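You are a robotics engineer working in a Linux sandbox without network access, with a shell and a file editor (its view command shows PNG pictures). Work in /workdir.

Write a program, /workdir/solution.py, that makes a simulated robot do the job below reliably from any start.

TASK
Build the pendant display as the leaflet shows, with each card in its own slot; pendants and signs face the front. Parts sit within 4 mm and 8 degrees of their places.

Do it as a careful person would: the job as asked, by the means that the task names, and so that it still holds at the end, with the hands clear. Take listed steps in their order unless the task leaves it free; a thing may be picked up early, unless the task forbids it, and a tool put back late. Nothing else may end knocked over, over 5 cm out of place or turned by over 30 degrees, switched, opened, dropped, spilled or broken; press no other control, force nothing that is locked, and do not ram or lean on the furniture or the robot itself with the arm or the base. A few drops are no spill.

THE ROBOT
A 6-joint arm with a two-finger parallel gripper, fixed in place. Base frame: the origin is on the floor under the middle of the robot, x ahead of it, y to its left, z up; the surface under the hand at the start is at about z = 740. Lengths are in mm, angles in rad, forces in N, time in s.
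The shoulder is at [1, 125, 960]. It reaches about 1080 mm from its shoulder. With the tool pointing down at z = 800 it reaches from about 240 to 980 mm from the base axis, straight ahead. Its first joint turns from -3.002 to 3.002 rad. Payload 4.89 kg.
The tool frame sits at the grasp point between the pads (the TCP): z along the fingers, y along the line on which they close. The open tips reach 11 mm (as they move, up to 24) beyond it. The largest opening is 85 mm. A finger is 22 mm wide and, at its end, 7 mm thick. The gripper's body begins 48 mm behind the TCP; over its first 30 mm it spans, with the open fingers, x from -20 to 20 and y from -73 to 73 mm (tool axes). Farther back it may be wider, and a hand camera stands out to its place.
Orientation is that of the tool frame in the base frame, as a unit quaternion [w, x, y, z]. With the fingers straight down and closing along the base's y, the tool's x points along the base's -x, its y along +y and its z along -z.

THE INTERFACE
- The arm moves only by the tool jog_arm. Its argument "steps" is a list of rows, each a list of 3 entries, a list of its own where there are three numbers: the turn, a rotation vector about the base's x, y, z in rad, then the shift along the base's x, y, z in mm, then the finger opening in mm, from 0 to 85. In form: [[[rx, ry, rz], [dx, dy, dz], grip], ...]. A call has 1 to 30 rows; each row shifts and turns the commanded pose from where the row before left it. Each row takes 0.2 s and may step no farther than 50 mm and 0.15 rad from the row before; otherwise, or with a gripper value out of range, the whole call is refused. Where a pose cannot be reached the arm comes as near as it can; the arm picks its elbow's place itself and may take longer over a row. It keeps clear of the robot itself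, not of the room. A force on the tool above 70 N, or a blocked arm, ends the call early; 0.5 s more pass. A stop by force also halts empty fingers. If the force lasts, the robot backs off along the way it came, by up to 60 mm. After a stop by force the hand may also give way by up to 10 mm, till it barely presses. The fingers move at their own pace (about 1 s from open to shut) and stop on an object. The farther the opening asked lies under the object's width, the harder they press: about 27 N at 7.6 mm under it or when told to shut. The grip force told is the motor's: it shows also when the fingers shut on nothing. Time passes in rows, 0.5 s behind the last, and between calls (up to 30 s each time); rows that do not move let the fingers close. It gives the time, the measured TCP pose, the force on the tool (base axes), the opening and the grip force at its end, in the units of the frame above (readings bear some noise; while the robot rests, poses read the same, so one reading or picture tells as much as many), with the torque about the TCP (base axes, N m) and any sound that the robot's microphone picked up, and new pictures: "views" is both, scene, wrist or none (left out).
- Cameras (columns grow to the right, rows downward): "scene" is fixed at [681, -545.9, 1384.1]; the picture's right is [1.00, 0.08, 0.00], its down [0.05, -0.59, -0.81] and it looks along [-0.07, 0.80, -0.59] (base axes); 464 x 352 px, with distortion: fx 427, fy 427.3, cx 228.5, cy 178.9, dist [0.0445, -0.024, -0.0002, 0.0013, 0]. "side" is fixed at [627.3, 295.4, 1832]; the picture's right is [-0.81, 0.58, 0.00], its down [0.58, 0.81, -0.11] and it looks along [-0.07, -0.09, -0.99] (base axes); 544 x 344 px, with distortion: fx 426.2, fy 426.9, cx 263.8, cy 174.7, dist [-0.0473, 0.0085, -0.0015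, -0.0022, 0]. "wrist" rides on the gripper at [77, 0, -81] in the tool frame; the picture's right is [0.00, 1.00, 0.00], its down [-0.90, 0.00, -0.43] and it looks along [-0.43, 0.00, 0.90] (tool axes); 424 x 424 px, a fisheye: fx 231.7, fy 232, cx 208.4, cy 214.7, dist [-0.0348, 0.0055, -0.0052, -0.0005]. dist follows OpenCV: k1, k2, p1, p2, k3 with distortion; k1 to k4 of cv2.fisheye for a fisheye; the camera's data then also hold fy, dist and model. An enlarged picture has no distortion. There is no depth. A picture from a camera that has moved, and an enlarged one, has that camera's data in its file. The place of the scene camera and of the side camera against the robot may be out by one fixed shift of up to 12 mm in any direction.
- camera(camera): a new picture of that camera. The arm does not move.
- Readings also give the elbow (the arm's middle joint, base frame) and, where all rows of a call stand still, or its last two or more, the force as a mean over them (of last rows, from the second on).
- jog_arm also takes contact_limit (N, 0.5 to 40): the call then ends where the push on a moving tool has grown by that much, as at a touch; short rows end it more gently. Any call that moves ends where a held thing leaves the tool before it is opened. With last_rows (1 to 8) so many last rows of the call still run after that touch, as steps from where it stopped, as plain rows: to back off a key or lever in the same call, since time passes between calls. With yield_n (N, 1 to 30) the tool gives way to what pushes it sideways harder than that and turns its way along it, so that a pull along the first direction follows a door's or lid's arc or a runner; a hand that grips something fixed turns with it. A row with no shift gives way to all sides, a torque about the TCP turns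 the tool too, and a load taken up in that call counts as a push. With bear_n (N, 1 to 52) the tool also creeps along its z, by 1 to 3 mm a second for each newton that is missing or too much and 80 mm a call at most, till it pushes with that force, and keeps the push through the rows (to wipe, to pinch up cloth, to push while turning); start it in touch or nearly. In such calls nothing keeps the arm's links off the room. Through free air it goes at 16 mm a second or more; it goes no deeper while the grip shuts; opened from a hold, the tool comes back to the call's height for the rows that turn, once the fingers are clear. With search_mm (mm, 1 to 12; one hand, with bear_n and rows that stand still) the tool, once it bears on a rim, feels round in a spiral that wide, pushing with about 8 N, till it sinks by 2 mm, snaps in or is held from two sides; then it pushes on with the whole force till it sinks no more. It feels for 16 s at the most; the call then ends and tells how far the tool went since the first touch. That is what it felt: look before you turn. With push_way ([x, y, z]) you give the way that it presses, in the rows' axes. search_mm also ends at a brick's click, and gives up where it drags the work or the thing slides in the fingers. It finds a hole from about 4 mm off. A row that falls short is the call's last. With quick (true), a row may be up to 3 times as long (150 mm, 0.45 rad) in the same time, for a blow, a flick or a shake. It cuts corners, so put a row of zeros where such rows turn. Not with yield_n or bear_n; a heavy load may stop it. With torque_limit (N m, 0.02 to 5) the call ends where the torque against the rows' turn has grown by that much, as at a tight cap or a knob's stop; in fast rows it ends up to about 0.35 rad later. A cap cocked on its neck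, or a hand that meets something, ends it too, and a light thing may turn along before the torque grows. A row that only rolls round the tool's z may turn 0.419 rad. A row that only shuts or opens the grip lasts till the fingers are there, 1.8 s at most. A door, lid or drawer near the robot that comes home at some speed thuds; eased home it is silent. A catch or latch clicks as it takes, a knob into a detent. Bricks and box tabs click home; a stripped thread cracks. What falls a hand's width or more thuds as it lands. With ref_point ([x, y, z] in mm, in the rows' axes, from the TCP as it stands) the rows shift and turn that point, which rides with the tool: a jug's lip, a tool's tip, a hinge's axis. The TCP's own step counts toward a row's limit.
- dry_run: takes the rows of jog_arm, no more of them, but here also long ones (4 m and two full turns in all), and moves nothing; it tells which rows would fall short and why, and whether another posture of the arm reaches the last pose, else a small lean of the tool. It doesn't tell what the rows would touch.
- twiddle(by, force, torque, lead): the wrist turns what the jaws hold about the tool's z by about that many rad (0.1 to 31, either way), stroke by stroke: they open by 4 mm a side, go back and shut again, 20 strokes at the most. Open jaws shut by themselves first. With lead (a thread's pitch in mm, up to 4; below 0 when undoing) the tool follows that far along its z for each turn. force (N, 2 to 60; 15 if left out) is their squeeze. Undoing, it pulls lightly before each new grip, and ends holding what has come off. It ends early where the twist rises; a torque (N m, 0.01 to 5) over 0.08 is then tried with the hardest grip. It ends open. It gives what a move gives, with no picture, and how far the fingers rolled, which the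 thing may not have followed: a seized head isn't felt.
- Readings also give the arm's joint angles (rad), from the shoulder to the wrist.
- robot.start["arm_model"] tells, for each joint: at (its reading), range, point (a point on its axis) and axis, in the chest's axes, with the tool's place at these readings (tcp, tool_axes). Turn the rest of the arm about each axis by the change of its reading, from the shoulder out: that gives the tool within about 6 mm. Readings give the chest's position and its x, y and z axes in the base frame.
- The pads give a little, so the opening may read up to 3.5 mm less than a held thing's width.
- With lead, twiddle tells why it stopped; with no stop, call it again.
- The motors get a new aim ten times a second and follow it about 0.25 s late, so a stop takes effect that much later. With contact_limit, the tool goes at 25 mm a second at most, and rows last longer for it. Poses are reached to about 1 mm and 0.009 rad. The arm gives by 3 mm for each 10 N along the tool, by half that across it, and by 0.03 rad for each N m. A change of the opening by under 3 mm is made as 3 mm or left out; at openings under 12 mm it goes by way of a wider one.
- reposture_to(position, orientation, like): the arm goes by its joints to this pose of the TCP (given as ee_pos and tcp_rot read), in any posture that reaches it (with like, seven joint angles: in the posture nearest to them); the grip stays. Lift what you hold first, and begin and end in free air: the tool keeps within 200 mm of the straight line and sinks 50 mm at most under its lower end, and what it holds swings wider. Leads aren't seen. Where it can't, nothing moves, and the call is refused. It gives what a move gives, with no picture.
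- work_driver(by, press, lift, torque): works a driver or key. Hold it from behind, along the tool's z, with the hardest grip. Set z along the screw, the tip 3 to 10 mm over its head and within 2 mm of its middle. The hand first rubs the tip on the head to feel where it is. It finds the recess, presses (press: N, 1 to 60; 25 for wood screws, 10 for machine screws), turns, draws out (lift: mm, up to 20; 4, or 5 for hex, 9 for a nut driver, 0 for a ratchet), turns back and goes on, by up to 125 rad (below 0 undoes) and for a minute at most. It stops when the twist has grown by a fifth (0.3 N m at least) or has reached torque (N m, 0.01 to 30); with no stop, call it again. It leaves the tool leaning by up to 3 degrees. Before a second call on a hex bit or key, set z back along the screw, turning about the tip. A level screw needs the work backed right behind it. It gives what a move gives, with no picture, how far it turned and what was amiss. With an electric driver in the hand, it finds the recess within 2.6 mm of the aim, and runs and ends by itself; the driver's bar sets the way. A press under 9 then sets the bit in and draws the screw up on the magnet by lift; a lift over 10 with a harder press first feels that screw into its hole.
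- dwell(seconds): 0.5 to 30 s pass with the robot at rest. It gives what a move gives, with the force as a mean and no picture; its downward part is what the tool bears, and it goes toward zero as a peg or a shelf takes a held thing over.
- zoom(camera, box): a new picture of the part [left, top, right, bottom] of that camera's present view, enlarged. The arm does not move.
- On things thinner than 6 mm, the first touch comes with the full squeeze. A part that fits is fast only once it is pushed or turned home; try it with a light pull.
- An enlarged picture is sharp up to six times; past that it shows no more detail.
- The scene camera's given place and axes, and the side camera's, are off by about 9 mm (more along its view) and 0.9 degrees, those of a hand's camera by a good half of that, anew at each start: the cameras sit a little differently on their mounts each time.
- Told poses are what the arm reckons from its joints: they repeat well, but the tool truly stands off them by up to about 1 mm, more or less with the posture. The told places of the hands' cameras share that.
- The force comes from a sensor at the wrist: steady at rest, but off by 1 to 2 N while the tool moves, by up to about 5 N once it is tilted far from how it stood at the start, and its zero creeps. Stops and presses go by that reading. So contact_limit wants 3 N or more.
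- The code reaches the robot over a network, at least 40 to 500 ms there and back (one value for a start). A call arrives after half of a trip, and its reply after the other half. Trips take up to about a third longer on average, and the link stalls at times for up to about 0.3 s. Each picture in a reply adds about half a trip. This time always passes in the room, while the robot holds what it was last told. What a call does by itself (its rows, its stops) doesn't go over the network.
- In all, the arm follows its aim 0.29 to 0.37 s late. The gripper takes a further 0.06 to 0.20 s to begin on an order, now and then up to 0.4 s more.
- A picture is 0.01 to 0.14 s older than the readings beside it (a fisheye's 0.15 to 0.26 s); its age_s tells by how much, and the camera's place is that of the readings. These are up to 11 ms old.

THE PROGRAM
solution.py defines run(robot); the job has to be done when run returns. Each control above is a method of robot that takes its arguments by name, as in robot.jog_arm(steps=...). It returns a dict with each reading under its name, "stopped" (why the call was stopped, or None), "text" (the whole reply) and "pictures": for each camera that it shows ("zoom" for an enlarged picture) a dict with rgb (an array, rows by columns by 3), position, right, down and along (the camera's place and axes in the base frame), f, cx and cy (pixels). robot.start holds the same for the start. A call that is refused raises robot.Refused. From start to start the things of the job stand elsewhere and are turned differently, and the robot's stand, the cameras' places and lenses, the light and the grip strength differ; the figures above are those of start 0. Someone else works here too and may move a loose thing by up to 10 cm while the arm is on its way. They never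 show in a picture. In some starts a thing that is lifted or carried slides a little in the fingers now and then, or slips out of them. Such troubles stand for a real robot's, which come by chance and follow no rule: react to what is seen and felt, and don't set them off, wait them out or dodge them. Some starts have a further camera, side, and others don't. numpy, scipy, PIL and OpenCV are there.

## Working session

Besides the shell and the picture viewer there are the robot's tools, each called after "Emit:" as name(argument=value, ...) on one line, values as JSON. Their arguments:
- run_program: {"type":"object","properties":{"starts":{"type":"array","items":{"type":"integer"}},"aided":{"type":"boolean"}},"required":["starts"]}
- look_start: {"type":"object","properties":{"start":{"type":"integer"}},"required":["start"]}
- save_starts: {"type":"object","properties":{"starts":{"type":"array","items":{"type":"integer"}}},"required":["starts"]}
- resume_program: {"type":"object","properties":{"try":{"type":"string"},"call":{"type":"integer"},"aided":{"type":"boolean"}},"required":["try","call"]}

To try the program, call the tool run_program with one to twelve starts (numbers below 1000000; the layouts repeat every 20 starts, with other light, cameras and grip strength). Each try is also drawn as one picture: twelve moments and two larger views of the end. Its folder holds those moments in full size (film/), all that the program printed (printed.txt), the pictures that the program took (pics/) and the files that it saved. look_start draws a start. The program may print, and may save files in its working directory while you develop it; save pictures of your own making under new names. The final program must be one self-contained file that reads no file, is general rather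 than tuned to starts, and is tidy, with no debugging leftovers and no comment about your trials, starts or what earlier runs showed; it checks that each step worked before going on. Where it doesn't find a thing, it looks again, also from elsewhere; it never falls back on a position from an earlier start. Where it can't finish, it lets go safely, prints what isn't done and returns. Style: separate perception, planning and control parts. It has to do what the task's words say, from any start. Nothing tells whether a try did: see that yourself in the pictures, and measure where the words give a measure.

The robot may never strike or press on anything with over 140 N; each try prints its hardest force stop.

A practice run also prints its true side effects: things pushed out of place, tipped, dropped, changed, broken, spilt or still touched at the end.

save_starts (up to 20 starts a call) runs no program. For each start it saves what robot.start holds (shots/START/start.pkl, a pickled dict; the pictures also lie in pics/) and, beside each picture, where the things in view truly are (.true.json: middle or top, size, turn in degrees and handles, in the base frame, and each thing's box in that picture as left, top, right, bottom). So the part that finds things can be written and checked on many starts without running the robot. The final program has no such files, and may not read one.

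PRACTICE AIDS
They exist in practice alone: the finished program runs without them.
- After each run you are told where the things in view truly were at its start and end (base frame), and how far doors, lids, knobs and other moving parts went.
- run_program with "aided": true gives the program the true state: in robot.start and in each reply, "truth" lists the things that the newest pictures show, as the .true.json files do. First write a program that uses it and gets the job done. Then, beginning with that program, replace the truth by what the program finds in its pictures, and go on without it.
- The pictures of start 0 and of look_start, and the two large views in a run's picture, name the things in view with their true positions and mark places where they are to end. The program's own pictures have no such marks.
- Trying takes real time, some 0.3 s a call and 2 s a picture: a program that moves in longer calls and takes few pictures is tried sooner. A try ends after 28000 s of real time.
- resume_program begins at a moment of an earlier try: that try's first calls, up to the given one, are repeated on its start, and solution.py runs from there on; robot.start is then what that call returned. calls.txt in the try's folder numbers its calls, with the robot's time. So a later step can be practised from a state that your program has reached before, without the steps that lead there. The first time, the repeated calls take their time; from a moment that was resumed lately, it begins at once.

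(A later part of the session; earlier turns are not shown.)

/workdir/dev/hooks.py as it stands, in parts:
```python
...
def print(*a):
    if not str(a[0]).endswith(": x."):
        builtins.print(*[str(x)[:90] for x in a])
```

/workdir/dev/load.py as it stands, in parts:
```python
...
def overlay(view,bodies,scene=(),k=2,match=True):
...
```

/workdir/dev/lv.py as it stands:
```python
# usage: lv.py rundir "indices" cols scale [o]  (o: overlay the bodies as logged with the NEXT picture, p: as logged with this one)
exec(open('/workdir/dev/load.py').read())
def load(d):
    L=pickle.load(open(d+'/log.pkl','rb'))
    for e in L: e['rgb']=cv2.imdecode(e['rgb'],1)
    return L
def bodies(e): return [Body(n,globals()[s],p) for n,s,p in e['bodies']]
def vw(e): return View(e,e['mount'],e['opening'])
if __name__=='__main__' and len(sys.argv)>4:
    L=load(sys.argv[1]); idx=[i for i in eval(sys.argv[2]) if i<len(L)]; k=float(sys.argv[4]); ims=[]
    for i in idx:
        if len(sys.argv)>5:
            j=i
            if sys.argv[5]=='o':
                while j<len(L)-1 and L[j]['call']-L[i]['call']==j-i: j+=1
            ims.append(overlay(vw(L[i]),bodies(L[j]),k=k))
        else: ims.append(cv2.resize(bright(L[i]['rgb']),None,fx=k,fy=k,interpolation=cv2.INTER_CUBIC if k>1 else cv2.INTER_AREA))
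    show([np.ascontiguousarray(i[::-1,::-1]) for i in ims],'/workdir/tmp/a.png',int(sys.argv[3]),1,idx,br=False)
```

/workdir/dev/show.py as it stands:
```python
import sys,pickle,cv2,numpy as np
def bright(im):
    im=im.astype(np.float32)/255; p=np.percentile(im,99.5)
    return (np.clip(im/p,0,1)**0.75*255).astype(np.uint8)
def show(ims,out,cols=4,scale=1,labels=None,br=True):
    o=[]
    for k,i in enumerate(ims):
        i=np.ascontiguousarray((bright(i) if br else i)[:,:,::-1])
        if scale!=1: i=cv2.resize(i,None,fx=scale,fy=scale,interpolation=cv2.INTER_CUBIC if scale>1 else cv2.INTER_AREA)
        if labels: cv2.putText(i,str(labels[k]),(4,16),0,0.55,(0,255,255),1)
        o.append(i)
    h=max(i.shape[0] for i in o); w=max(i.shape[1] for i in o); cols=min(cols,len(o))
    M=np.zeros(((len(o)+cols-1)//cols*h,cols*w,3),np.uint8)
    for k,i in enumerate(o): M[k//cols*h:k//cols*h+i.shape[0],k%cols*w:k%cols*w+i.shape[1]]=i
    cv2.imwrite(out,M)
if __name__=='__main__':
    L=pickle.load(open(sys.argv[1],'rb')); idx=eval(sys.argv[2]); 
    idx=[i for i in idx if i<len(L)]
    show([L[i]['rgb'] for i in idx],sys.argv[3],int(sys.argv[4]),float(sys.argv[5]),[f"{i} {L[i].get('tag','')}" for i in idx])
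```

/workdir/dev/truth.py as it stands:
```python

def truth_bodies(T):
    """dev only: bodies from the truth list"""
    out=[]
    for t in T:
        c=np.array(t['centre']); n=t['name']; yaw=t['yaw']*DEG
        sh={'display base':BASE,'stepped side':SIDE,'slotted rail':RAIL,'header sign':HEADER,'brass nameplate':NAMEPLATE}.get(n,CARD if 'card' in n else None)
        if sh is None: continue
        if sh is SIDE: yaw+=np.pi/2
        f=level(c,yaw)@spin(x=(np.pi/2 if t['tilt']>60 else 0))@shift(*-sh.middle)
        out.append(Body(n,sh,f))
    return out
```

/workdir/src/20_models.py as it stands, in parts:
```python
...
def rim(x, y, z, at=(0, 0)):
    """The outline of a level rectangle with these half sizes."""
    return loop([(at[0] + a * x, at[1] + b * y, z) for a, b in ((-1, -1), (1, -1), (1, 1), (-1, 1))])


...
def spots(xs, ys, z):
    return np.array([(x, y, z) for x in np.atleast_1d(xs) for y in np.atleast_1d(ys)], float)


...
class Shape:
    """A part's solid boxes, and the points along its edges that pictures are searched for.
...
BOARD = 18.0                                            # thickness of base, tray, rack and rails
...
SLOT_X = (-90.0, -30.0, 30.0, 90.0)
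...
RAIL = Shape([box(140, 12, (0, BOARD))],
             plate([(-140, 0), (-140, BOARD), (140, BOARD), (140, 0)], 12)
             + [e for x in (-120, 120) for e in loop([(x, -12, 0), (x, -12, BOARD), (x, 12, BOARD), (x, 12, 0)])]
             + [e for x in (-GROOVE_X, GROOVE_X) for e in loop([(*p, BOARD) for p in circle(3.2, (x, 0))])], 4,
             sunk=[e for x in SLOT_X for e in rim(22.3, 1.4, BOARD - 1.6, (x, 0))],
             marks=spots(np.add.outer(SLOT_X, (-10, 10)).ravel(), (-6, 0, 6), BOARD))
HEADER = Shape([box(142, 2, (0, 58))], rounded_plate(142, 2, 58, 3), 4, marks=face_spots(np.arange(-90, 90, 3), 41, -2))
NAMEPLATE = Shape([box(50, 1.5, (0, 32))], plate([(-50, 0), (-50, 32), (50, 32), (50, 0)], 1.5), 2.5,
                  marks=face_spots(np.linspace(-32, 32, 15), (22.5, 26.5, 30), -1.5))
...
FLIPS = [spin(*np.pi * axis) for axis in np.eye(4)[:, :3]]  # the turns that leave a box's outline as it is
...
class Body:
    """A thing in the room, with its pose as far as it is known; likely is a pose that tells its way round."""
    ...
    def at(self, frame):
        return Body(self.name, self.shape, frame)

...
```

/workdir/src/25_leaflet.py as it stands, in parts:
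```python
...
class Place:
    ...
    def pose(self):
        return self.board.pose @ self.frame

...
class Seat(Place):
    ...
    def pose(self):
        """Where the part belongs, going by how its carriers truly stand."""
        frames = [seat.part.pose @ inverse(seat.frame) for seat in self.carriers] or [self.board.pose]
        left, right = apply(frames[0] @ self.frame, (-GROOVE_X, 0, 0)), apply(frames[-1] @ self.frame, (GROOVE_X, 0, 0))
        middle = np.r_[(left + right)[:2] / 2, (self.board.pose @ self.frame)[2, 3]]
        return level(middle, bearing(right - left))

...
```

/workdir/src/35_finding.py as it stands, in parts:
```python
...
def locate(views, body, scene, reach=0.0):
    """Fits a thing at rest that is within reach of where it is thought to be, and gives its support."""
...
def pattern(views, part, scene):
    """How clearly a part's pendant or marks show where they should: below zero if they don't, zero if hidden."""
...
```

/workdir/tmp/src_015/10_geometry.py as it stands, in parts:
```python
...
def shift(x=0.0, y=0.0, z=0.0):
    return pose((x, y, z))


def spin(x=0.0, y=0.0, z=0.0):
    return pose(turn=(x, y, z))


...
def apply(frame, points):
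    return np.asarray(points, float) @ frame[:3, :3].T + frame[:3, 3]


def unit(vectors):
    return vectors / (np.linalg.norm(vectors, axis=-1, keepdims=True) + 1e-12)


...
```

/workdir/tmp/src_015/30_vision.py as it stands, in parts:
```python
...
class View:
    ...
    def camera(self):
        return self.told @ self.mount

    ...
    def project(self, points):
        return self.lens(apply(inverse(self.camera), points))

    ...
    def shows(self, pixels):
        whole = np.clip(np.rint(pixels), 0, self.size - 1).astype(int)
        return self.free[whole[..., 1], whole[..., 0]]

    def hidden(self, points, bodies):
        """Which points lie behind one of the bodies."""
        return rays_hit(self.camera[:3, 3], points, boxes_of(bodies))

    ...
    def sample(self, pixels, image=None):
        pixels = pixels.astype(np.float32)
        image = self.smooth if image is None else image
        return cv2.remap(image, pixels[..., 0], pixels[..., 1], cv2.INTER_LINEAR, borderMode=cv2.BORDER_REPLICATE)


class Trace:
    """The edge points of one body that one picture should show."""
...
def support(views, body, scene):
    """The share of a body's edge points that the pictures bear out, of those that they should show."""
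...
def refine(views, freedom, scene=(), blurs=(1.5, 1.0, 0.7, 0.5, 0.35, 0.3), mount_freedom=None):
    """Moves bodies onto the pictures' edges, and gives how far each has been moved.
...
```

View /workdir/tmp/a.png

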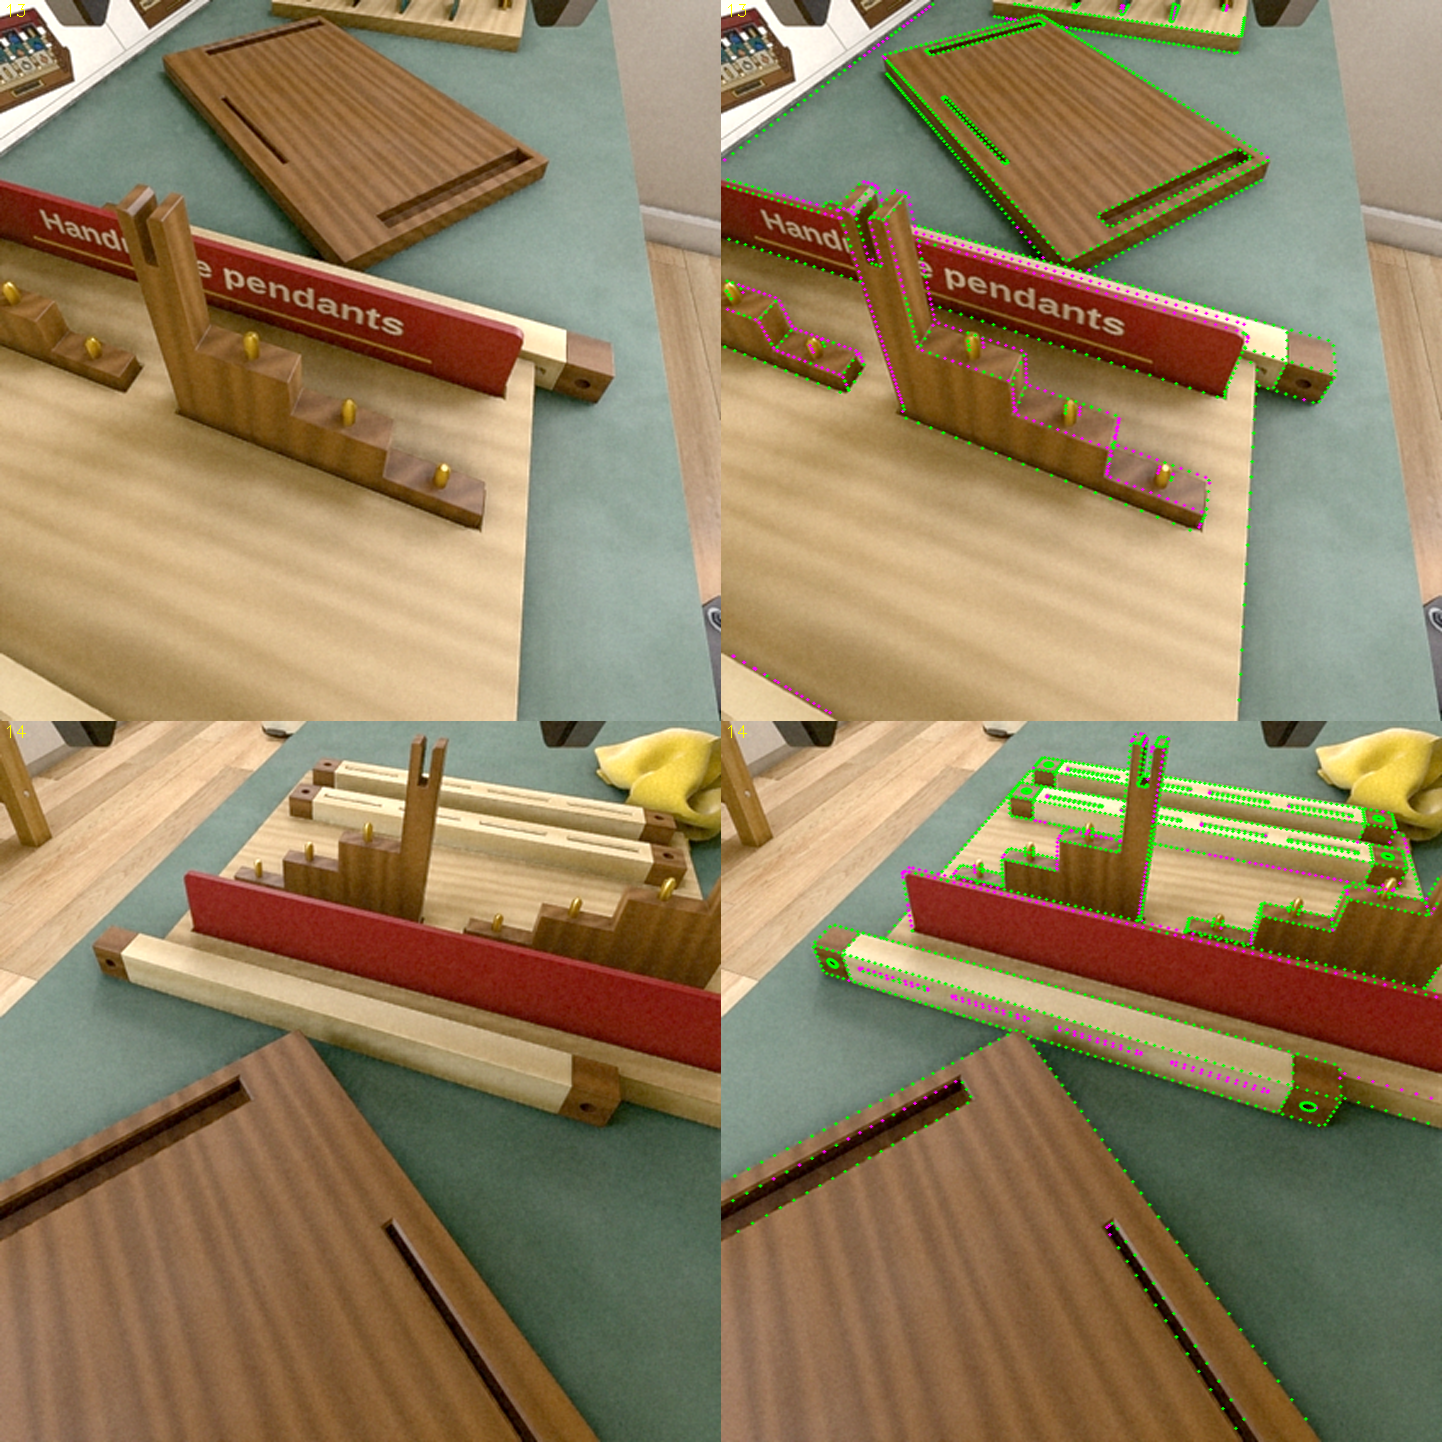

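```bash
cd /workdir; cat dev/load.py; ls -la runs/01[789]*/log.pkl | awk '{print $5/1e6,$9}' | tr '\n' ';'; cat > tmp/t80.py <<'E'
import sys,glob
dirs=sys.argv[1:]; sys.argv=['x']
exec(open('/workdir/dev/lv.py').read())
SL=Shape(RAIL.boxes,(),4,sunk=[e for x in SLOT_X for e in rim(22.3,1.4,BOARD-1.6,(x,0))])
def darkness(v,rail,frame,others):
    # signed: slot middle against both flanks, less the same between the slots
    def dip(xs):
        P=apply(frame,spots(xs,(-5,-2,-1,0,1,2,5),BOARD)); px=v.project(P)
        seen=(v.shows(px)&~v.hidden(P+2*frame[:3,2],others)).reshape(-1,7).all(1)
        g=np.log(v.sample(px[None])[0].mean(1)+v.floor).reshape(-1,7)[seen]
        return np.minimum(g[:,0],g[:,6])-g[:,1:6].min(1)
    d=dip(np.add.outer(SLOT_X,(-14,-7,0,7,14)).ravel())
    return (np.median(d) if len(d) else 0), len(d)
rows=[]
for d in dirs:
    L=pickle.load(open(d+'/log.pkl' if not d.endswith('pkl') else d,'rb'))[:130]
    for i,e in enumerate(L[:-1]):
        if e['held'] or i<8 or i>110: continue
        e=dict(e); e['rgb']=cv2.imdecode(e['rgb'],1); v=vw(e); B=bodies(L[i+1]) if L[i+1]['held'] is None else bodies(e)
        for r in B:
            if r.shape is not RAIL: continue
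            dist=np.linalg.norm(v.camera[:3,3]-r.middle)
            if dist>420 or dist<220 or not v.shows(v.project(r.middle)): continue
            others=[b for b in B if b is not r]
            g=r.at(r.pose); refine([v],{g:(0.5,1.5,1.5,0.03,0.005,0.005)},others,blurs=(1.5,1,0.5))
            if support([v],g,others)<0.55: continue
            for k in range(4):
                h=9 if k%2==0 else 12
                F=g.pose@shift(z=9)@spin(x=k*np.pi/2)@shift(z=h-18)
                c=unit(v.camera[:3,3]-r.middle)@F[:3,2]
                if c<0.25: continue
                f=Body('s',SL,F); n=len(Trace(v,f,others).points)
                s=support([v],f,others); dk,m=darkness(v,r,F,others)
                rows.append((d,i,k,c,n,s,dk,m,v.fisheye,pattern([v],r.at(F),others)))
pickle.dump(rows,open('tmp/t80.pkl','wb'))
for name,sel in (('slots',lambda r:r[2]==0),('blank',lambda r:r[2]>0)):
  for fe in (False,True):
    R=[r for r in rows if sel(r) and r[4]>=20 and r[8]==fe and r[7]>3]
    if not R: continue
    print(name,'fisheye' if fe else 'zoom',len(R))
    for lab,j in (('support',5),('dark',6),('old',9)): print('  ',lab,np.percentile([r[j] for r in R],(0,1,5,25,50,75,95,99,100)).round(3))
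E
time python3 tmp/t80.py runs/017* runs/018* runs/019_start3[1-9] runs/019_start4*
```

```text
import glob,pickle,sys
sys.path.insert(0,'/workdir/dev')
for _f in sorted(glob.glob('/workdir/src/*.py')): exec(compile(open(_f).read(),_f,'exec'))
from show import show, bright
np.set_printoptions(precision=3,suppress=True,linewidth=170)
def overlay(view,bodies,scene=(),k=2,match=True):
    im=cv2.resize(bright(view.rgb),None,fx=k,fy=k,interpolation=cv2.INTER_CUBIC)
    for b in bodies:
        t=Trace(view,b,list(scene)+list(bodies))
        if not len(t.points): continue
        t.linearise(); t.match(0.3)
        for p,o,s,sp in zip(t.pixels,t.offsets,t.strength,t.spread):
            ok=abs(o)<sp and s>0.3
            cv2.circle(im,tuple(int(round(((c+0.5)*k-0.5)*16)) for c in p),18,(0,255,0) if ok else (255,0,255),-1,cv2.LINE_AA,4)
    return im
def rect(view,T,ax,ay,org,xr,yr,res,grid=10):
    xs=np.arange(xr[0],xr[1],res); ys=np.arange(yr[1],yr[0],-res)
    P=np.array(org)+xs[None,:,None]*np.array(ax)+ys[:,None,None]*np.array(ay)
    uv=view.project(apply(T,P)).astype(np.float32)
    im=cv2.remap(bright(view.rgb),uv[...,0],uv[...,1],cv2.INTER_CUBIC)
    if grid:
        for x in range(int(np.ceil(xr[0]/grid))*grid,int(xr[1]),grid):
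            c=min(int(round((x-xr[0])/res)),len(xs)-1); im[::4,c]=(0,0,255); cv2.putText(im,str(x),(c+2,10),0,0.35,(0,0,255),1)
        for y in range(int(np.ceil(yr[0]/grid))*grid,int(yr[1]),grid):
            c=min(int(round((yr[1]-y)/res)),len(ys)-1); im[c,::4]=(0,0,255); cv2.putText(im,str(y),(2,c-2),0,0.35,(0,0,255),1)
    return im
exec(open('/workdir/dev/truth.py').read())
import time,json
def truth(k):
    T=[]
    for f in glob.glob('/workdir/shots/%s/pics/*.true.json'%(int(k)%20)):
        j=json.load(open(f)); j=j if isinstance(j,list) else j.get('things',j)
        T+=[t for t in j if t['centre'] not in [u['centre'] for u in T]]
    return truth_bodies(T)
44.8307 runs/017_start20/log.pkl;45.1449 runs/017_start28/log.pkl;58.5514 runs/017_start34/log.pkl;36.5039 runs/017_start36/log.pkl;41.7108 runs/017_start38/log.pkl;60.5924 runs/017_start39/log.pkl;50.0263 runs/018_start21/log.pkl;43.7215 runs/018_start22/log.pkl;48.4283 runs/018_start23/log.pkl;43.4468 runs/018_start24/log.pkl;34.4093 runs/018_start25/log.pkl;55.414 runs/018_start26/log.pkl;36.6098 runs/018_start27/log.pkl;47.2605 runs/018_start29/log.pkl;451.581 runs/019_start30/log.pkl;32.3938 runs/019_start31/log.pkl;35.7348 runs/019_start32/log.pkl;37.2337 runs/019_start33/log.pkl;42.6638 runs/019_start35/log.pkl;47.1937 runs/019_start37/log.pkl;46.6598 runs/019_start41/log.pkl;39.9183 runs/019_start42/log.pkl;slots zoom 505
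   support [0.253 0.462 0.565 0.835 0.872 0.897 0.919 0.926 0.942]
   dark [-0.229  0.061  0.518  0.74   0.859  1.064  1.191  1.273  1.514]
   old [0.047 0.081 0.094 0.154 0.227 0.287 0.312 0.34  0.366]
slots fisheye 100
   support [0.395 0.449 0.492 0.694 0.855 0.901 0.932 0.937 0.938]
   dark [-0.288 -0.076  0.138  0.387  0.548  0.706  0.872  1.023  1.161]
   old [0.045 0.048 0.089 0.192 0.258 0.303 0.315 0.329 0.358]
blank zoom 547
   support [0.    0.004 0.014 0.042 0.072 0.107 0.218 0.476 0.834]
   dark [-0.38  -0.109 -0.081 -0.053 -0.027 -0.002  0.03   0.055  0.759]
   old [-0.014 -0.01  -0.002  0.011  0.033  0.054  0.139  0.289  0.364]
blank fisheye 80
   support [0.    0.    0.006 0.04  0.116 0.291 0.679 0.868 0.883]
   dark [-0.433 -0.422 -0.247 -0.043 -0.025 -0.01   0.021  0.411  0.506]
   old [-0.002  0.002  0.009  0.046  0.089  0.19   0.298  0.308  0.314]
real	0m37.452s
user	0m35.194s
sys	0m0.823s
```

```bash
cd /workdir; python3 - <<'E'
import pickle
rows=pickle.load(open('tmp/t80.pkl','rb'))
for r in rows:
    if r[4]>=20 and r[7]>3 and ((r[2]==0 and r[6]<0.25) or (r[2]>0 and r[6]>0.1)): print(r[0][5:],r[1],r[2],round(r[3],2),r[4],round(r[5],2),round(float(r[6]),2),r[7],r[8])
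E
cat > tmp/t81.py <<'E'
import sys,glob
dirs=sys.argv[1:]; sys.argv=['x']
exec(open('/workdir/dev/lv.py').read())
rows=[]
for d in dirs:
    L=pickle.load(open(d+'/log.pkl','rb'))
    for i,e in enumerate(L[:-1]):
        if e['held'] or i<12 or e['model']=='fisheye' if 'model' in e else e['held'] or i<12: continue
        e=dict(e); e['rgb']=cv2.imdecode(e['rgb'],1); v=vw(e); B=bodies(e)
        for r in B:
            if r.shape not in (HEADER,NAMEPLATE): continue
            dist=np.linalg.norm(v.camera[:3,3]-r.middle)
            if dist>400 or dist<190 or not v.shows(v.project(r.middle)): continue
            others=[b for b in B if b is not r]
            g=r.at(r.pose); locate([v],g,others,2)
            if support([v],g,others)<0.55: continue
            for k,F in enumerate(map(g.turned,FLIPS)):
                c=unit(v.camera[:3,3]-r.middle)@-F[:3,1]
                p=pattern([v],r.at(F),others)
                if c>0.25 and p: rows.append((d,i,r.name,k,c,p))
pickle.dump(rows,open('tmp/t81.pkl','wb'))
for n in ('header','nameplate'):
  for k in range(4):
    R=[r[5] for r in rows if r[2]==n and r[3]==k]
    if R: print(n,k,len(R),np.percentile(R,(0,5,25,50,75,95,100)).round(3))
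print(FLIPS[3][:3,:3], FLIPS[0][:3,:3])
E
time python3 tmp/t81.py runs/017* runs/018* runs/019_start3[1-9] runs/019_start4*
```

```text
017_start34 14 0 0.62 50 0.71 0.2 10 True
017_start34 60 0 0.62 76 0.81 0.21 15 True
017_start34 61 0 0.75 95 0.49 0.22 17 True
017_start34 65 3 0.97 104 0.83 0.59 20 False
017_start34 81 0 0.28 104 0.9 -0.07 20 True
017_start34 83 0 0.73 104 0.37 -0.03 20 False
017_start34 86 0 0.27 104 0.89 -0.06 20 True
017_start34 88 0 0.49 104 0.46 -0.23 20 False
017_start34 91 0 0.68 104 0.9 -0.29 20 True
017_start34 92 0 0.49 104 0.46 -0.22 20 False
017_start34 96 0 0.61 66 0.76 0.19 12 True
017_start39 80 2 0.82 104 0.62 0.39 20 True
017_start39 81 2 0.81 104 0.82 0.76 20 False
017_start39 100 2 0.86 104 0.48 0.51 20 True
017_start39 101 2 0.79 104 0.5 0.7 20 False
018_start22 99 0 0.77 49 0.79 -0.21 9 False
018_start26 82 0 0.63 52 0.7 0.2 10 True
018_start26 94 0 0.56 52 0.71 0.12 10 True
018_start26 94 0 0.64 61 0.73 0.2 11 True
018_start26 106 0 0.55 52 0.75 0.1 10 True
018_start26 106 0 0.63 58 0.61 0.2 10 True
019_start33 15 0 0.52 44 0.72 0.14 9 True
019_start35 15 0 0.33 98 0.25 0.02 19 False
019_start35 59 0 0.57 104 0.61 0.23 20 True
019_start35 62 0 0.6 74 0.55 0.05 5 False
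header 0 49 [-0.055 -0.051 -0.042 -0.029 -0.017 -0.009  0.002]
header 1 134 [-0.057 -0.052 -0.046 -0.04  -0.031 -0.013 -0.002]
header 2 50 [-0.056 -0.053 -0.04  -0.034 -0.018 -0.003  0.001]
header 3 136 [0.072 0.127 0.203 0.268 0.297 0.34  0.356]
nameplate 0 51 [0.029 0.05  0.103 0.124 0.17  0.249 0.299]
nameplate 1 11 [-0.014  0.019  0.204  0.256  0.279  0.328  0.356]
nameplate 2 52 [-0.035 -0.033 -0.027 -0.02  -0.013  0.032  0.088]
nameplate 3 83 [0.21  0.324 0.383 0.394 0.4   0.409 0.425]
[[1. 0. 0.]
 [0. 1. 0.]
 [0. 0. 1.]] [[ 1.  0.  0.]
 [ 0. -1. -0.]
 [ 0.  0. -1.]]
real	0m40.145s
user	0m39.615s
sys	0m0.302s
```

```bash
cd /workdir; grep -E "MOVE|DRAG|TROUBLE|FAILED|SEATED|UNSEAT|drag" runs/019_start30/notes.txt | grep -v "black" | cut -c1-135 | awk '!/SEATED/ || ($0 ~ / 0\.[0-5][0-9]* \[/)' | sed -n 12,200p
```

```text
[4684|665] TROUBLE the part slipped out of the fingers
[4781|699] drag [0.5 0.7 3.2] [ 1.096  0.667  0.356  0.002  0.001 -0.001]
[4782|699] dragged [-1.4  0.   0.6] [-29.437   0.504   1.956   0.002   0.003  -0.001]
[4810|711] drag [-0.8  0.4  3.7] [-0.199  0.728 -0.011  0.003 -0.004  0.001]
[4811|711] dragged [-1.   0.3  0.6] [ -0.712 -28.992   0.989   0.004  -0.005   0.003]
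[4874|733] TROUBLE the base is not where it was
[4882|736] TROUBLE the base is not where it was
[4884|736] TROUBLE the base is not where it was
[4910|743] TROUBLE the base is not where it was
[4918|746] TROUBLE the base is not where it was
[4920|746] TROUBLE the base is not where it was
[4946|753] TROUBLE the base is not where it was
[4954|756] TROUBLE the base is not where it was
[4956|756] TROUBLE the base is not where it was
[4982|763] TROUBLE the base is not where it was
[4990|766] TROUBLE the base is not where it was
[4992|766] TROUBLE the base is not where it was
[5052|787] drag [-0.9  1.   4.1] [-0.557  0.035 -0.276  0.    -0.003 -0.003]
[5053|787] dragged [-6.3 -0.3  9.1] [ -1.035 -28.091  -1.476  -0.002  -0.003  -0.006]
[5083|799] drag [-0.8  0.7  3.9] [-2.201  0.982 -0.259 -0.001  0.003  0.003]
[5084|799] dragged [0.  0.1 3.7] [-32.817   0.661   0.441  -0.003   0.003   0.003]
[5148|820] TROUBLE the base is not where it was
[5156|823] TROUBLE the base is not where it was
[5158|823] TROUBLE the base is not where it was
[5183|830] TROUBLE the base is not where it was
[5191|833] TROUBLE the base is not where it was
[5193|833] TROUBLE the base is not where it was
[5218|840] TROUBLE the base is not where it was
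[5226|843] TROUBLE the base is not where it was
[5228|843] TROUBLE the base is not where it was
[5253|850] TROUBLE the base is not where it was
[5261|853] TROUBLE the base is not where it was
[5263|853] TROUBLE the base is not where it was
[5288|860] TROUBLE the base is not where it was
[5332|879] TROUBLE the rail is not where it was
[5361|891] MOVE top rail rail 10.8 Seat [ 0. 41. 76.  0.  0.  0.] [ 0.    -0.    28.931 -3.142  0.     0.   ] 24.0 0.0
[5371|895] TROUBLE the rail is not between the fingers
[5388|901] MOVE top rail rail 26.2 Place [ 0.    78.    18.     0.     0.     3.142] [ 0.    31.193  9.     1.571 -0.     0.   ] 18.0 0
[5397|905] TROUBLE the rail is not between the fingers
[5408|909] MOVE top rail rail 8.8 Seat [ 0. 41. 76.  0.  0.  0.] [-30.     -0.     28.931  -3.142   0.      0.   ] 24.0 0.0
[5413|911] TROUBLE the fingers met something at the rail
[5425|915] MOVE top rail rail 8.0 Seat [ 0. 41. 76.  0.  0.  0.] [30.    -0.    28.931 -3.142  0.     0.   ] 24.0 0.0
[5430|916] TROUBLE the fingers met something at the rail
[5442|920] MOVE top rail rail 8.7 Seat [ 0. 41. 76.  0.  0.  0.] [ 4.156 -0.    30.478 -3.13   0.     0.274] 24.0 0.0
[5446|921] TROUBLE the fingers met something at the rail
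[5458|925] MOVE top rail rail 8.5 Seat [ 0. 41. 76.  0.  0.  0.] [-4.156  0.    30.478  3.13  -0.     0.274] 24.0 0.0
[5464|927] TROUBLE the fingers met something at the rail
[5481|933] MOVE top rail rail 27.4 Place [ 0. 78. 18.  0.  0.  0.] [ -0.    -31.193   9.      0.      2.221   2.221] 18.0 0.66
[5486|935] TROUBLE the fingers met something at the rail
[5497|939] MOVE top rail rail 28.0 Place [-50.     78.     18.      0.      0.      3.142] [122.     27.193   9.     -0.      2.221  -2
[5503|941] TROUBLE the fingers met something at the rail
[5528|951] MOVE top rail rail 25.8 Place [-50.     69.     30.     -1.571  -0.     -0.   ] [-126.156   -0.     -12.478    0.274    0.  
[5550|957] MOVE top rail rail 20.4 Place [-50.  78.  18.   0.   0.   0.] [-122.     -23.193    9.       0.       2.221    2.221] 18.0 0
[5572|963] MOVE top rail rail 1.6 Seat [ 0. 41. 76.  0.  0.  0.] [-60.     -0.     28.931  -3.142   0.      0.   ] 24.0 0.0
[5585|969] TROUBLE the base is not where it was
[5593|973] TROUBLE the base is not where it was
[5595|973] TROUBLE the base is not where it was
[5614|979] MOVE top rail rail 1.6 Seat [ 0. 41. 76.  0.  0.  0.] [60.    -0.    28.931 -3.142  0.     0.   ] 24.0 0.0
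[5707|1009] MOVE top rail rail 1.6 Seat [ 0. 41. 76.  0.  0.  0.] [60.    -0.    28.931 -3.142  0.     0.   ] 24.0 0.0
[5768|1025] MOVE teal bar card teal bar card 0.2 Seat [-90.   5.  58.   0.   0.   0.] [-0.     0.    74.124  0.     3.142  0.   ] 2.0 0
[5788|1030] SEATED teal bar card 0.42 [ 1.258 -0.734  0.13  -0.103 -0.001  0.001]
[5811|1042] FAILED teal bar card there is no room to grip the teal bar card
[5811|1042] MOVE teal ring card teal ring card 0.2 Seat [-30.   5.  58.   0.   0.   0.] [-0.     0.    74.124  0.     3.142  0.   ] 2.0
[5833|1048] SEATED teal ring card 0.33 [ 2.675 -0.693  0.028 -0.106  0.001  0.001]
[5856|1060] DRAG teal ring card -2.2583938583032577 [636.309 285.828 786.762  -1.92   -2.217  -0.253] [ 11.44  -79.178   0.   ]
[5861|1060] drag [-1.  -0.2  3.8] [-0.963  0.665  1.787  0.001 -0.003 -0.001]
[5862|1060] dragged [-1.6  0.3  1.6] [-78.243   0.891 -17.16    0.001  -0.003  -0.001]
[5887|1072] DRAG teal ring card 2.076460917765708 [636.17  285.882 786.772  -1.922  -2.216  -0.253] [ 11.32  -79.195   0.   ]
[5893|1072] drag [-0.7  0.6  3.3] [ 0.666 -1.637  1.561 -0.002 -0.001  0.   ]
[5894|1072] dragged [-0.1  0.   1.6] [-75.089  -2.393 -17.392  -0.002  -0.001   0.   ]
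[5918|1084] DRAG teal ring card 7.576799968210828 [635.802 285.858 786.76   -1.921  -2.217  -0.253] [ 11.372 -79.188   0.   ]
[5923|1084] drag [-0.3  0.6  3.5] [-2.238 -0.649  2.161 -0.007 -0.    -0.005]
[5924|1084] dragged [-0.8  0.1  0.8] [-78.718  -0.961 -17.089  -0.007  -0.     -0.005]
[5970|1103] FAILED teal ring card there is no room to grip the teal ring card
[5990|1109] FAILED teal bar card there is no room to grip the teal bar card
[6019|1116] FAILED teal ring card there is no room to grip the teal ring card
[6038|1121] FAILED teal bar card there is no room to grip the teal bar card
[6068|1128] FAILED teal ring card there is no room to grip the teal ring card
[6088|1134] FAILED teal bar card there is no room to grip the teal bar card
[6108|1140] FAILED teal ring card there is no room to grip the teal ring card
[6130|1147] FAILED teal bar card there is no room to grip the teal bar card
[6153|1155] FAILED teal ring card there is no room to grip the teal ring card
[6173|1161] FAILED teal bar card there is no room to grip the teal bar card
[6195|1168] FAILED teal ring card there is no room to grip the teal ring card
[6215|1174] FAILED teal bar card there is no room to grip the teal bar card
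[6238|1181] FAILED teal ring card there is no room to grip the teal ring card
[6265|1186] FAILED teal bar card there is no room to grip the teal bar card
[6288|1193] FAILED teal ring card there is no room to grip the teal ring card
[6317|1199] FAILED teal bar card there is no room to grip the teal bar card
[6337|1205] FAILED teal ring card there is no room to grip the teal ring card
[6357|1210] FAILED teal bar card there is no room to grip the teal bar card
[6378|1216] FAILED teal ring card there is no room to grip the teal ring card
[6408|1222] FAILED teal bar card there is no room to grip the teal bar card
[6436|1229] FAILED teal ring card there is no room to grip the teal ring card
[6454|1234] FAILED teal bar card there is no room to grip the teal bar card
[6475|1240] FAILED teal ring card there is no room to grip the teal ring card
[6496|1246] FAILED teal bar card there is no room to grip the teal bar card
[6516|1252] FAILED teal ring card there is no room to grip the teal ring card
[6534|1257] FAILED teal bar card there is no room to grip the teal bar card
[6534|1257] MOVE teal diamond card teal diamond card 0.2 Seat [30.  5. 58.  0.  0.  0.] [-0.     0.    74.124  0.     3.142  0.   ] 2.0
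[6554|1262] SEATED teal diamond card 0.19 [ 2.422 -0.647  0.012 -0.095  0.001  0.001]
[6578|1274] DRAG teal diamond card 13.31981708499358 [563.781 370.897 819.016   2.239  -1.93    0.295] [29.672  4.427  0.   ]
[6582|1274] drag [-1.8  0.4  5.4] [-1.167  0.371  2.843 -0.004 -0.004 -0.004]
[6583|1274] dragged [-4.7  0.7  8.2] [ -1.902 -28.371   2.232  -0.004  -0.004  -0.005]
[6648|1299] MOVE teal diamond card rail 4.3 Place [ 0. 78. 18.  0.  0.  0.] [-0.     0.    28.931  0.     3.142  0.   ] 24.0 0.0
[6674|1309] MOVE teal diamond card teal diamond card 9.6 Place [-80.    -56.     19.      0.      2.221   2.221] [ 0.    23.259 10.2   
[6698|1315] MOVE teal diamond card teal diamond card 17.7 Seat [30.  5. 58.  0.  0.  0.] [-0.    23.051 49.473  1.76   1.76  -0.729] 44
[6722|1321] SEATED teal diamond card 0.04 [-1.029 -0.269 -0.002 -0.036 -0.     0.   ]
[6746|1333] DRAG teal diamond card 11.862080466608466 [561.759 366.823 818.06    3.134   0.214  -0.   ] [-29.723  -4.069   0.   ]
[6750|1333] drag [0.1 0.2 4.9] [-1.694 -0.427  1.668 -0.002  0.005  0.001]
[6751|1333] dragged [-0.9  0.5  2.3] [-31.405  -0.153   2.568  -0.002   0.005  -0.001]
[6774|1345] MOVE teal diamond card teal diamond card 6.3 Place [-80.    -31.     19.      0.      2.221   2.221] [ 0.    23.259 10.2   
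[6803|1353] MOVE teal diamond card teal diamond card 17.7 Seat [30.  5. 58.  0.  0.  0.] [-0.    23.051 49.473  1.76   1.76  -0.729] 44
[6824|1358] SEATED teal diamond card 0.04 [-1.009 -0.339  0.024 -0.047 -0.     0.   ]
[6848|1370] DRAG teal diamond card 16.661615158145523 [563.422 367.462 818.082   3.135   0.211  -0.   ] [-29.73   -4.014   0.   ]
[6852|1370] drag [-1.4  0.4  2.2] [-1.538 -1.592  2.896  0.001 -0.002  0.003]
[6853|1370] dragged [-0.7  0.3  2.3] [-30.601  -1.581   3.396   0.001  -0.002   0.003]
[6876|1382] MOVE teal diamond card teal diamond card 13.4 Place [-80.      6.     19.      1.571   0.      0.   ] [ 0.    24.124  6.516
[6901|1388] MOVE teal diamond card teal diamond card 17.8 Seat [30.  5. 58.  0.  0.  0.] [-0.    23.051 49.473  1.76   1.76  -0.729] 44
[6924|1393] SEATED teal diamond card 0.08 [-2.051  0.271  0.015  0.045 -0.     0.   ]
[6947|1405] MOVE teal diamond card teal diamond card 18.0 Seat [30.  5. 58.  0.  0.  0.] [  0.    -23.051  49.473  -1.76    1.76    0.7
[6969|1411] SEATED teal diamond card 0.09 [ 2.254  0.137 -0.037  0.019  0.001 -0.   ]
[6997|1425] MOVE teal diamond card teal diamond card 17.8 Seat [30.  5. 58.  0.  0.  0.] [  0.    -23.051  49.473  -1.76    1.76    0.7
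[7007|1427] TROUBLE the teal diamond card is not between the fingers
[7019|1431] MOVE teal diamond card teal diamond card 21.5 Seat [30.  5. 58.  0.  0.  0.] [  0.    -23.051  63.473  -1.76    1.76    0.7
[7029|1433] TROUBLE the teal diamond card is not between the fingers
[7059|1447] MOVE teal diamond card teal diamond card 6.1 Place [-80.      6.     19.     -0.     -2.221   2.221] [  0.    -23.259  51.8
[7084|1453] MOVE teal diamond card teal diamond card 21.1 Seat [30.  5. 58.  0.  0.  0.] [  0.    -23.051  49.473  -1.76    1.76    0.7
[7105|1458] SEATED teal diamond card 0.04 [-2.206  0.044  0.023  0.014 -0.     0.   ]
[7128|1470] MOVE teal diamond card rail 19.8 Place [  0. -80.  18.   0.   0.   0.] [-0.     0.    36.931  0.     3.142  0.   ] 24.0 0.6
[7132|1472] TROUBLE the rail is not where it was
[7168|1486] MOVE teal diamond card teal diamond card 11.4 Place [72.    94.     4.     0.     0.     3.142] [ 0.    20.267 52.95   1.92
[7172|1487] TROUBLE the teal diamond card is not where it was
[7183|1491] MOVE teal diamond card teal diamond card 10.6 Place [  0.    -62.      4.      0.      0.      3.142] [-0.    20.267 52.95 
[7211|1499] FAILED teal diamond card what carries it is not in place
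[7211|1499] MOVE middle rail rail 16.5 Place [ 50. -80.  18.   0.   0.   0.] [122.      0.     28.931   0.      3.142   0.   ] 24.0 0.0
[7216|1501] TROUBLE the fingers met something at the rail
[7227|1505] MOVE middle rail rail 5.8 Seat [ 0.  5. 54.  0.  0.  0.] [-90.     -0.     28.931  -3.142   0.      0.   ] 24.0 0.0
[7249|1514] MOVE top rail rail 1.6 Seat [ 0. 41. 76.  0.  0.  0.] [60.     0.    28.931  0.     3.142  0.   ] 24.0 0.0
[7312|1533] FAILED teal bar card there is no room to grip the teal bar card
[7312|1533] MOVE teal diamond card teal diamond card 0.1 Seat [30.  5. 58.  0.  0.  0.] [-0.     0.    74.124  0.     3.142  0.   ] 2.0
[7336|1540] FAILED teal bar card there is no room to grip the teal bar card
[7336|1540] MOVE teal round card teal round card 0.2 Seat [90.  5. 58.  0.  0.  0.] [-0.     0.    74.124  0.     3.142  0.   ] 2.0 0.0
[7358|1546] FAILED teal bar card there is no room to grip the teal bar card
[7358|1546] MOVE white round card white round card 0.2 Seat [-90. -31.  36.   0.   0.   0.] [-0.     0.    74.124  0.     3.142  0.   ]
[7386|1553] MOVE teal bar card white round card 1.6 Place [-72.    -62.      4.      0.      0.      3.142] [-0.     0.    74.124  0.  
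[7412|1560] FAILED teal bar card there is no room to grip the teal bar card
[7412|1560] FAILED teal bar card there is no room to grip the teal bar card
[7412|1560] MOVE white round card white round card 0.1 Seat [-90. -31.  36.   0.   0.   0.] [-0.     0.    74.124  0.     3.142  0.   ]
[7433|1566] MOVE teal bar card white round card 1.6 Place [ 0.    42.     4.     0.     0.     3.142] [-0.     0.    74.124  0.     3.1
[7459|1573] FAILED teal bar card there is no room to grip the teal bar card
[7459|1573] FAILED teal bar card there is no room to grip the teal bar card
[7459|1573] MOVE white round card white round card 0.1 Seat [-90. -31.  36.   0.   0.   0.] [-0.     0.    74.124  0.     3.142  0.   ]
[7480|1579] MOVE teal bar card white round card 1.6 Place [72.    42.     4.     0.     0.     3.142] [-0.     0.    74.124  0.     3.1
[7506|1586] FAILED teal bar card there is no room to grip the teal bar card
[7506|1586] FAILED teal bar card there is no room to grip the teal bar card
[7506|1586] MOVE white round card white round card 0.1 Seat [-90. -31.  36.   0.   0.   0.] [-0.     0.    74.124  0.     3.142  0.   ]
[7531|1592] MOVE teal bar card white round card 1.7 Place [-72. -62.   4.   0.   0.   0.] [-0.     0.    74.124  0.     3.142  0.   ] 2
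[7560|1598] FAILED teal bar card there is no room to grip the teal bar card
[7560|1598] FAILED teal bar card there is no room to grip the teal bar card
[7560|1598] MOVE white round card white round card 0.2 Seat [-90. -31.  36.   0.   0.   0.] [-0.     0.    74.124  0.     3.142  0.   ]
[7588|1603] MOVE white bar card white bar card 0.2 Seat [-30. -31.  36.   0.   0.   0.] [-0.     0.    74.124  0.     3.142  0.   ] 2.0
[7610|1609] MOVE white ring card white ring card 0.2 Seat [ 30. -31.  36.   0.   0.   0.] [-0.     0.    74.124  0.     3.142  0.   ] 2
[7632|1615] MOVE white diamond card white diamond card 0.2 Seat [ 90. -31.  36.   0.   0.   0.] [-0.     0.    74.124  0.     3.142  0.
[7660|1622] MOVE header header 0.1 Seat [  0.  69. 110.   0.   0.   0.] [ 0.    -0.    66.193 -3.142  0.     0.   ] 4.0 0.0
[7685|1633] MOVE nameplate nameplate 1.2 Seat [  0. -68.   8.   0.   0.   0.] [-0.     0.    48.161  0.     3.142  0.   ] 3.0 0.16
```

```bash
cd /workdir; python3 - <<'E'
import sys
sys.argv=['x']
exec(open('/workdir/dev/lv.py').read())
L=pickle.load(open('runs/019_start30/log.pkl','rb'))
idx=[1025,1028,1029,1030,1041,1047,1048,1262,1321]
ims=[]
for i in idx:
    e=dict(L[i]); e['rgb']=cv2.imdecode(e['rgb'],1)
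    ims.append(overlay(vw(e),bodies(e),k=1.2))
show([np.ascontiguousarray(i[::-1,::-1]) for i in ims],'/workdir/tmp/a.png',3,1,idx,br=False)
E
grep -E "^\[57[6-9][0-9]|^\[58[0-3][0-9]" runs/019_start30/notes.txt | cut -c1-170
```

```text
[5761|1024] base 0.64 [ 0.052 -0.05   0.137  0.    -0.     0.001]
[5761|1024] held 0.92 [ 0.     0.196 -0.     0.     0.    -0.001]
[5761|1024] miss 0.73 [ 0.685 -0.199  0.809 -0.    -0.002 -0.007]
[5763|1024] STOP stopped in row 21: the force on the tool changed by as muc [-1.4 -0.2  2.7]
[5763|1024] down (0, 0) True [ 0.621 -0.281 -0.99  -0.001 -0.004 -0.007] -1.0 [-1.4 -0.2  2.7]
[5768|1025] base 0.66 [ 0.816  0.011 -0.611 -0.    -0.    -0.002]
[5768|1025] rival 0.61
[5768|1025] SEATED black bar card 0.77 [-0.277  0.04  -0.01   0.001 -0.001 -0.   ]
[5768|1025] MOVE teal bar card teal bar card 0.2 Seat [-90.   5.  58.   0.   0.   0.] [-0.     0.    74.124  0.     3.142  0.   ] 2.0 0.0
[5771|1026] rack 0.81 [-0.097 -0.177 -0.511  0.    -0.     0.001]
[5771|1026] pick teal bar card [ 0.346 -0.928 -0.365 -0.    -0.002 -0.02 ]
[5773|1027] rack 0.78 [ 0.174  0.629  0.479 -0.    -0.    -0.001]
[5773|1027] pick teal bar card [ 0.138  0.67   0.479 -0.    -0.    -0.001]
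[5775|1027] grip 1.9 [-0.8  0.1  2.2]
[5779|1028] base 0.7 [-0.322  0.138 -0.435 -0.    -0.    -0.001]
[5779|1028] held 0.89 [-0.     0.197 -0.    -0.    -0.    -0.   ]
[5779|1028] miss 0.65 [ 0.003  0.5   41.326  0.006  0.    -0.007]
[5781|1029] base 0.66 [ 0.194  0.067  0.074 -0.    -0.    -0.   ]
[5781|1029] held 0.89 [-0.     0.204 -0.    -0.001 -0.    -0.001]
[5781|1029] miss 0.08 [ 0.076  0.014 -0.057  0.002  0.    -0.001]
[5783|1029] down (0, 0) False [-0.122  0.042 -5.057  0.002  0.    -0.001] -5.1 [-0.9  0.4  2.5]
[5788|1030] base 0.67 [-0.305  0.165 -0.095 -0.    -0.     0.001]
[5788|1030] rival 0.38
[5788|1030] SEATED teal bar card 0.42 [ 1.258 -0.734  0.13  -0.103 -0.001  0.001]
[5793|1032] base 0.7 [ 0.013 -0.363  0.297  0.    -0.     0.   ]
[5793|1032] examine teal bar card [(0.37)] [ 1.569 -0.216  2.532 -0.124  0.028  0.034]
[5806|1040] base 0.67 [ 0.293  0.309 -0.341  0.    -0.     0.   ]
[5806|1040] tray 0.8 [-0.033  0.28   0.159  0.    -0.     0.005]
[5806|1040] rack 0.91 [ 0.045 -1.16  -0.554 -0.     0.    -0.002]
[5806|1040] hunt [((1.64), [692.0, 325.0, 759.0]), ((1.63), [692.0, 325.0, 759.0]), ((1.61), [692.0, 325.0, 759.0])]
[5811|1042] examine teal bar card [(0.93)] [-0.052  0.561  0.241  0.003 -0.003 -0.005]
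[5811|1042] orient 0.706 0.02 [-0. -1. -0.]
[5811|1042] orient 0.0 -0.02 [ 0.  1. -0.]
[5811|1042] orient -0.078 -0.02 [ 0. -1.  0.]
[5811|1042] orient 0.0 0.02 [-0.  1.  0.]
[5811|1042] FAILED teal bar card there is no room to grip the teal bar card
[5811|1042] MOVE teal ring card teal ring card 0.2 Seat [-30.   5.  58.   0.   0.   0.] [-0.     0.    74.124  0.     3.142  0.   ] 2.0 0.0
[5814|1043] rack 0.73 [-0.475  1.063  0.262 -0.    -0.    -0.001]
[5814|1043] pick teal ring card [-0.694  0.877  0.419 -0.    -0.002 -0.01 ]
[5816|1044] rack 0.65 [ 0.035 -0.047  0.423  0.    -0.     0.004]
[5816|1044] pick teal ring card [-0.321  0.225  0.423  0.    -0.     0.004]
[5818|1044] grip 1.9 [-2.  -0.1  2. ]
[5822|1045] base 0.65 [-0.306 -0.332 -0.018 -0.    -0.    -0.001]
[5822|1045] held 0.87 [ 0.     0.187 -0.    -0.002 -0.    -0.002]
[5822|1045] miss 1.31 [ 1.385  0.552 86.106  0.    -0.002  0.003]
[5824|1046] base 0.69 [ 0.151  0.233  0.381 -0.    -0.     0.   ]
[5824|1046] held 0.86 [ 0.     0.194 -0.    -0.001 -0.    -0.002]
[5824|1046] miss 1.23 [ 1.248  0.21  -0.152 -0.    -0.002 -0.005]
[5826|1047] base 0.69 [ 0.328  0.09   0.135 -0.    -0.    -0.   ]
[5826|1047] held 0.86 [ 0.     0.23  -0.    -0.001 -0.    -0.002]
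[5826|1047] miss 0.62 [ 0.297  0.504 -0.175 -0.    -0.002  0.004]
[5828|1047] down (0, 0) False [ 0.354  0.193 -4.975 -0.    -0.002  0.004] -5.0 [-1.  -0.4  1.9]
[5833|1048] base 0.65 [-0.752 -0.311 -0.198 -0.    -0.     0.   ]
[5833|1048] rival 0.35
[5833|1048] SEATED teal ring card 0.33 [ 2.675 -0.693  0.028 -0.106  0.001  0.001]
[5838|1050] base 0.67 [0.444 0.083 0.143 0.    0.    0.   ]
[5838|1050] examine teal ring card [(0.37)] [-1.172 -4.705 -3.798 -0.165  0.02   0.005]
```

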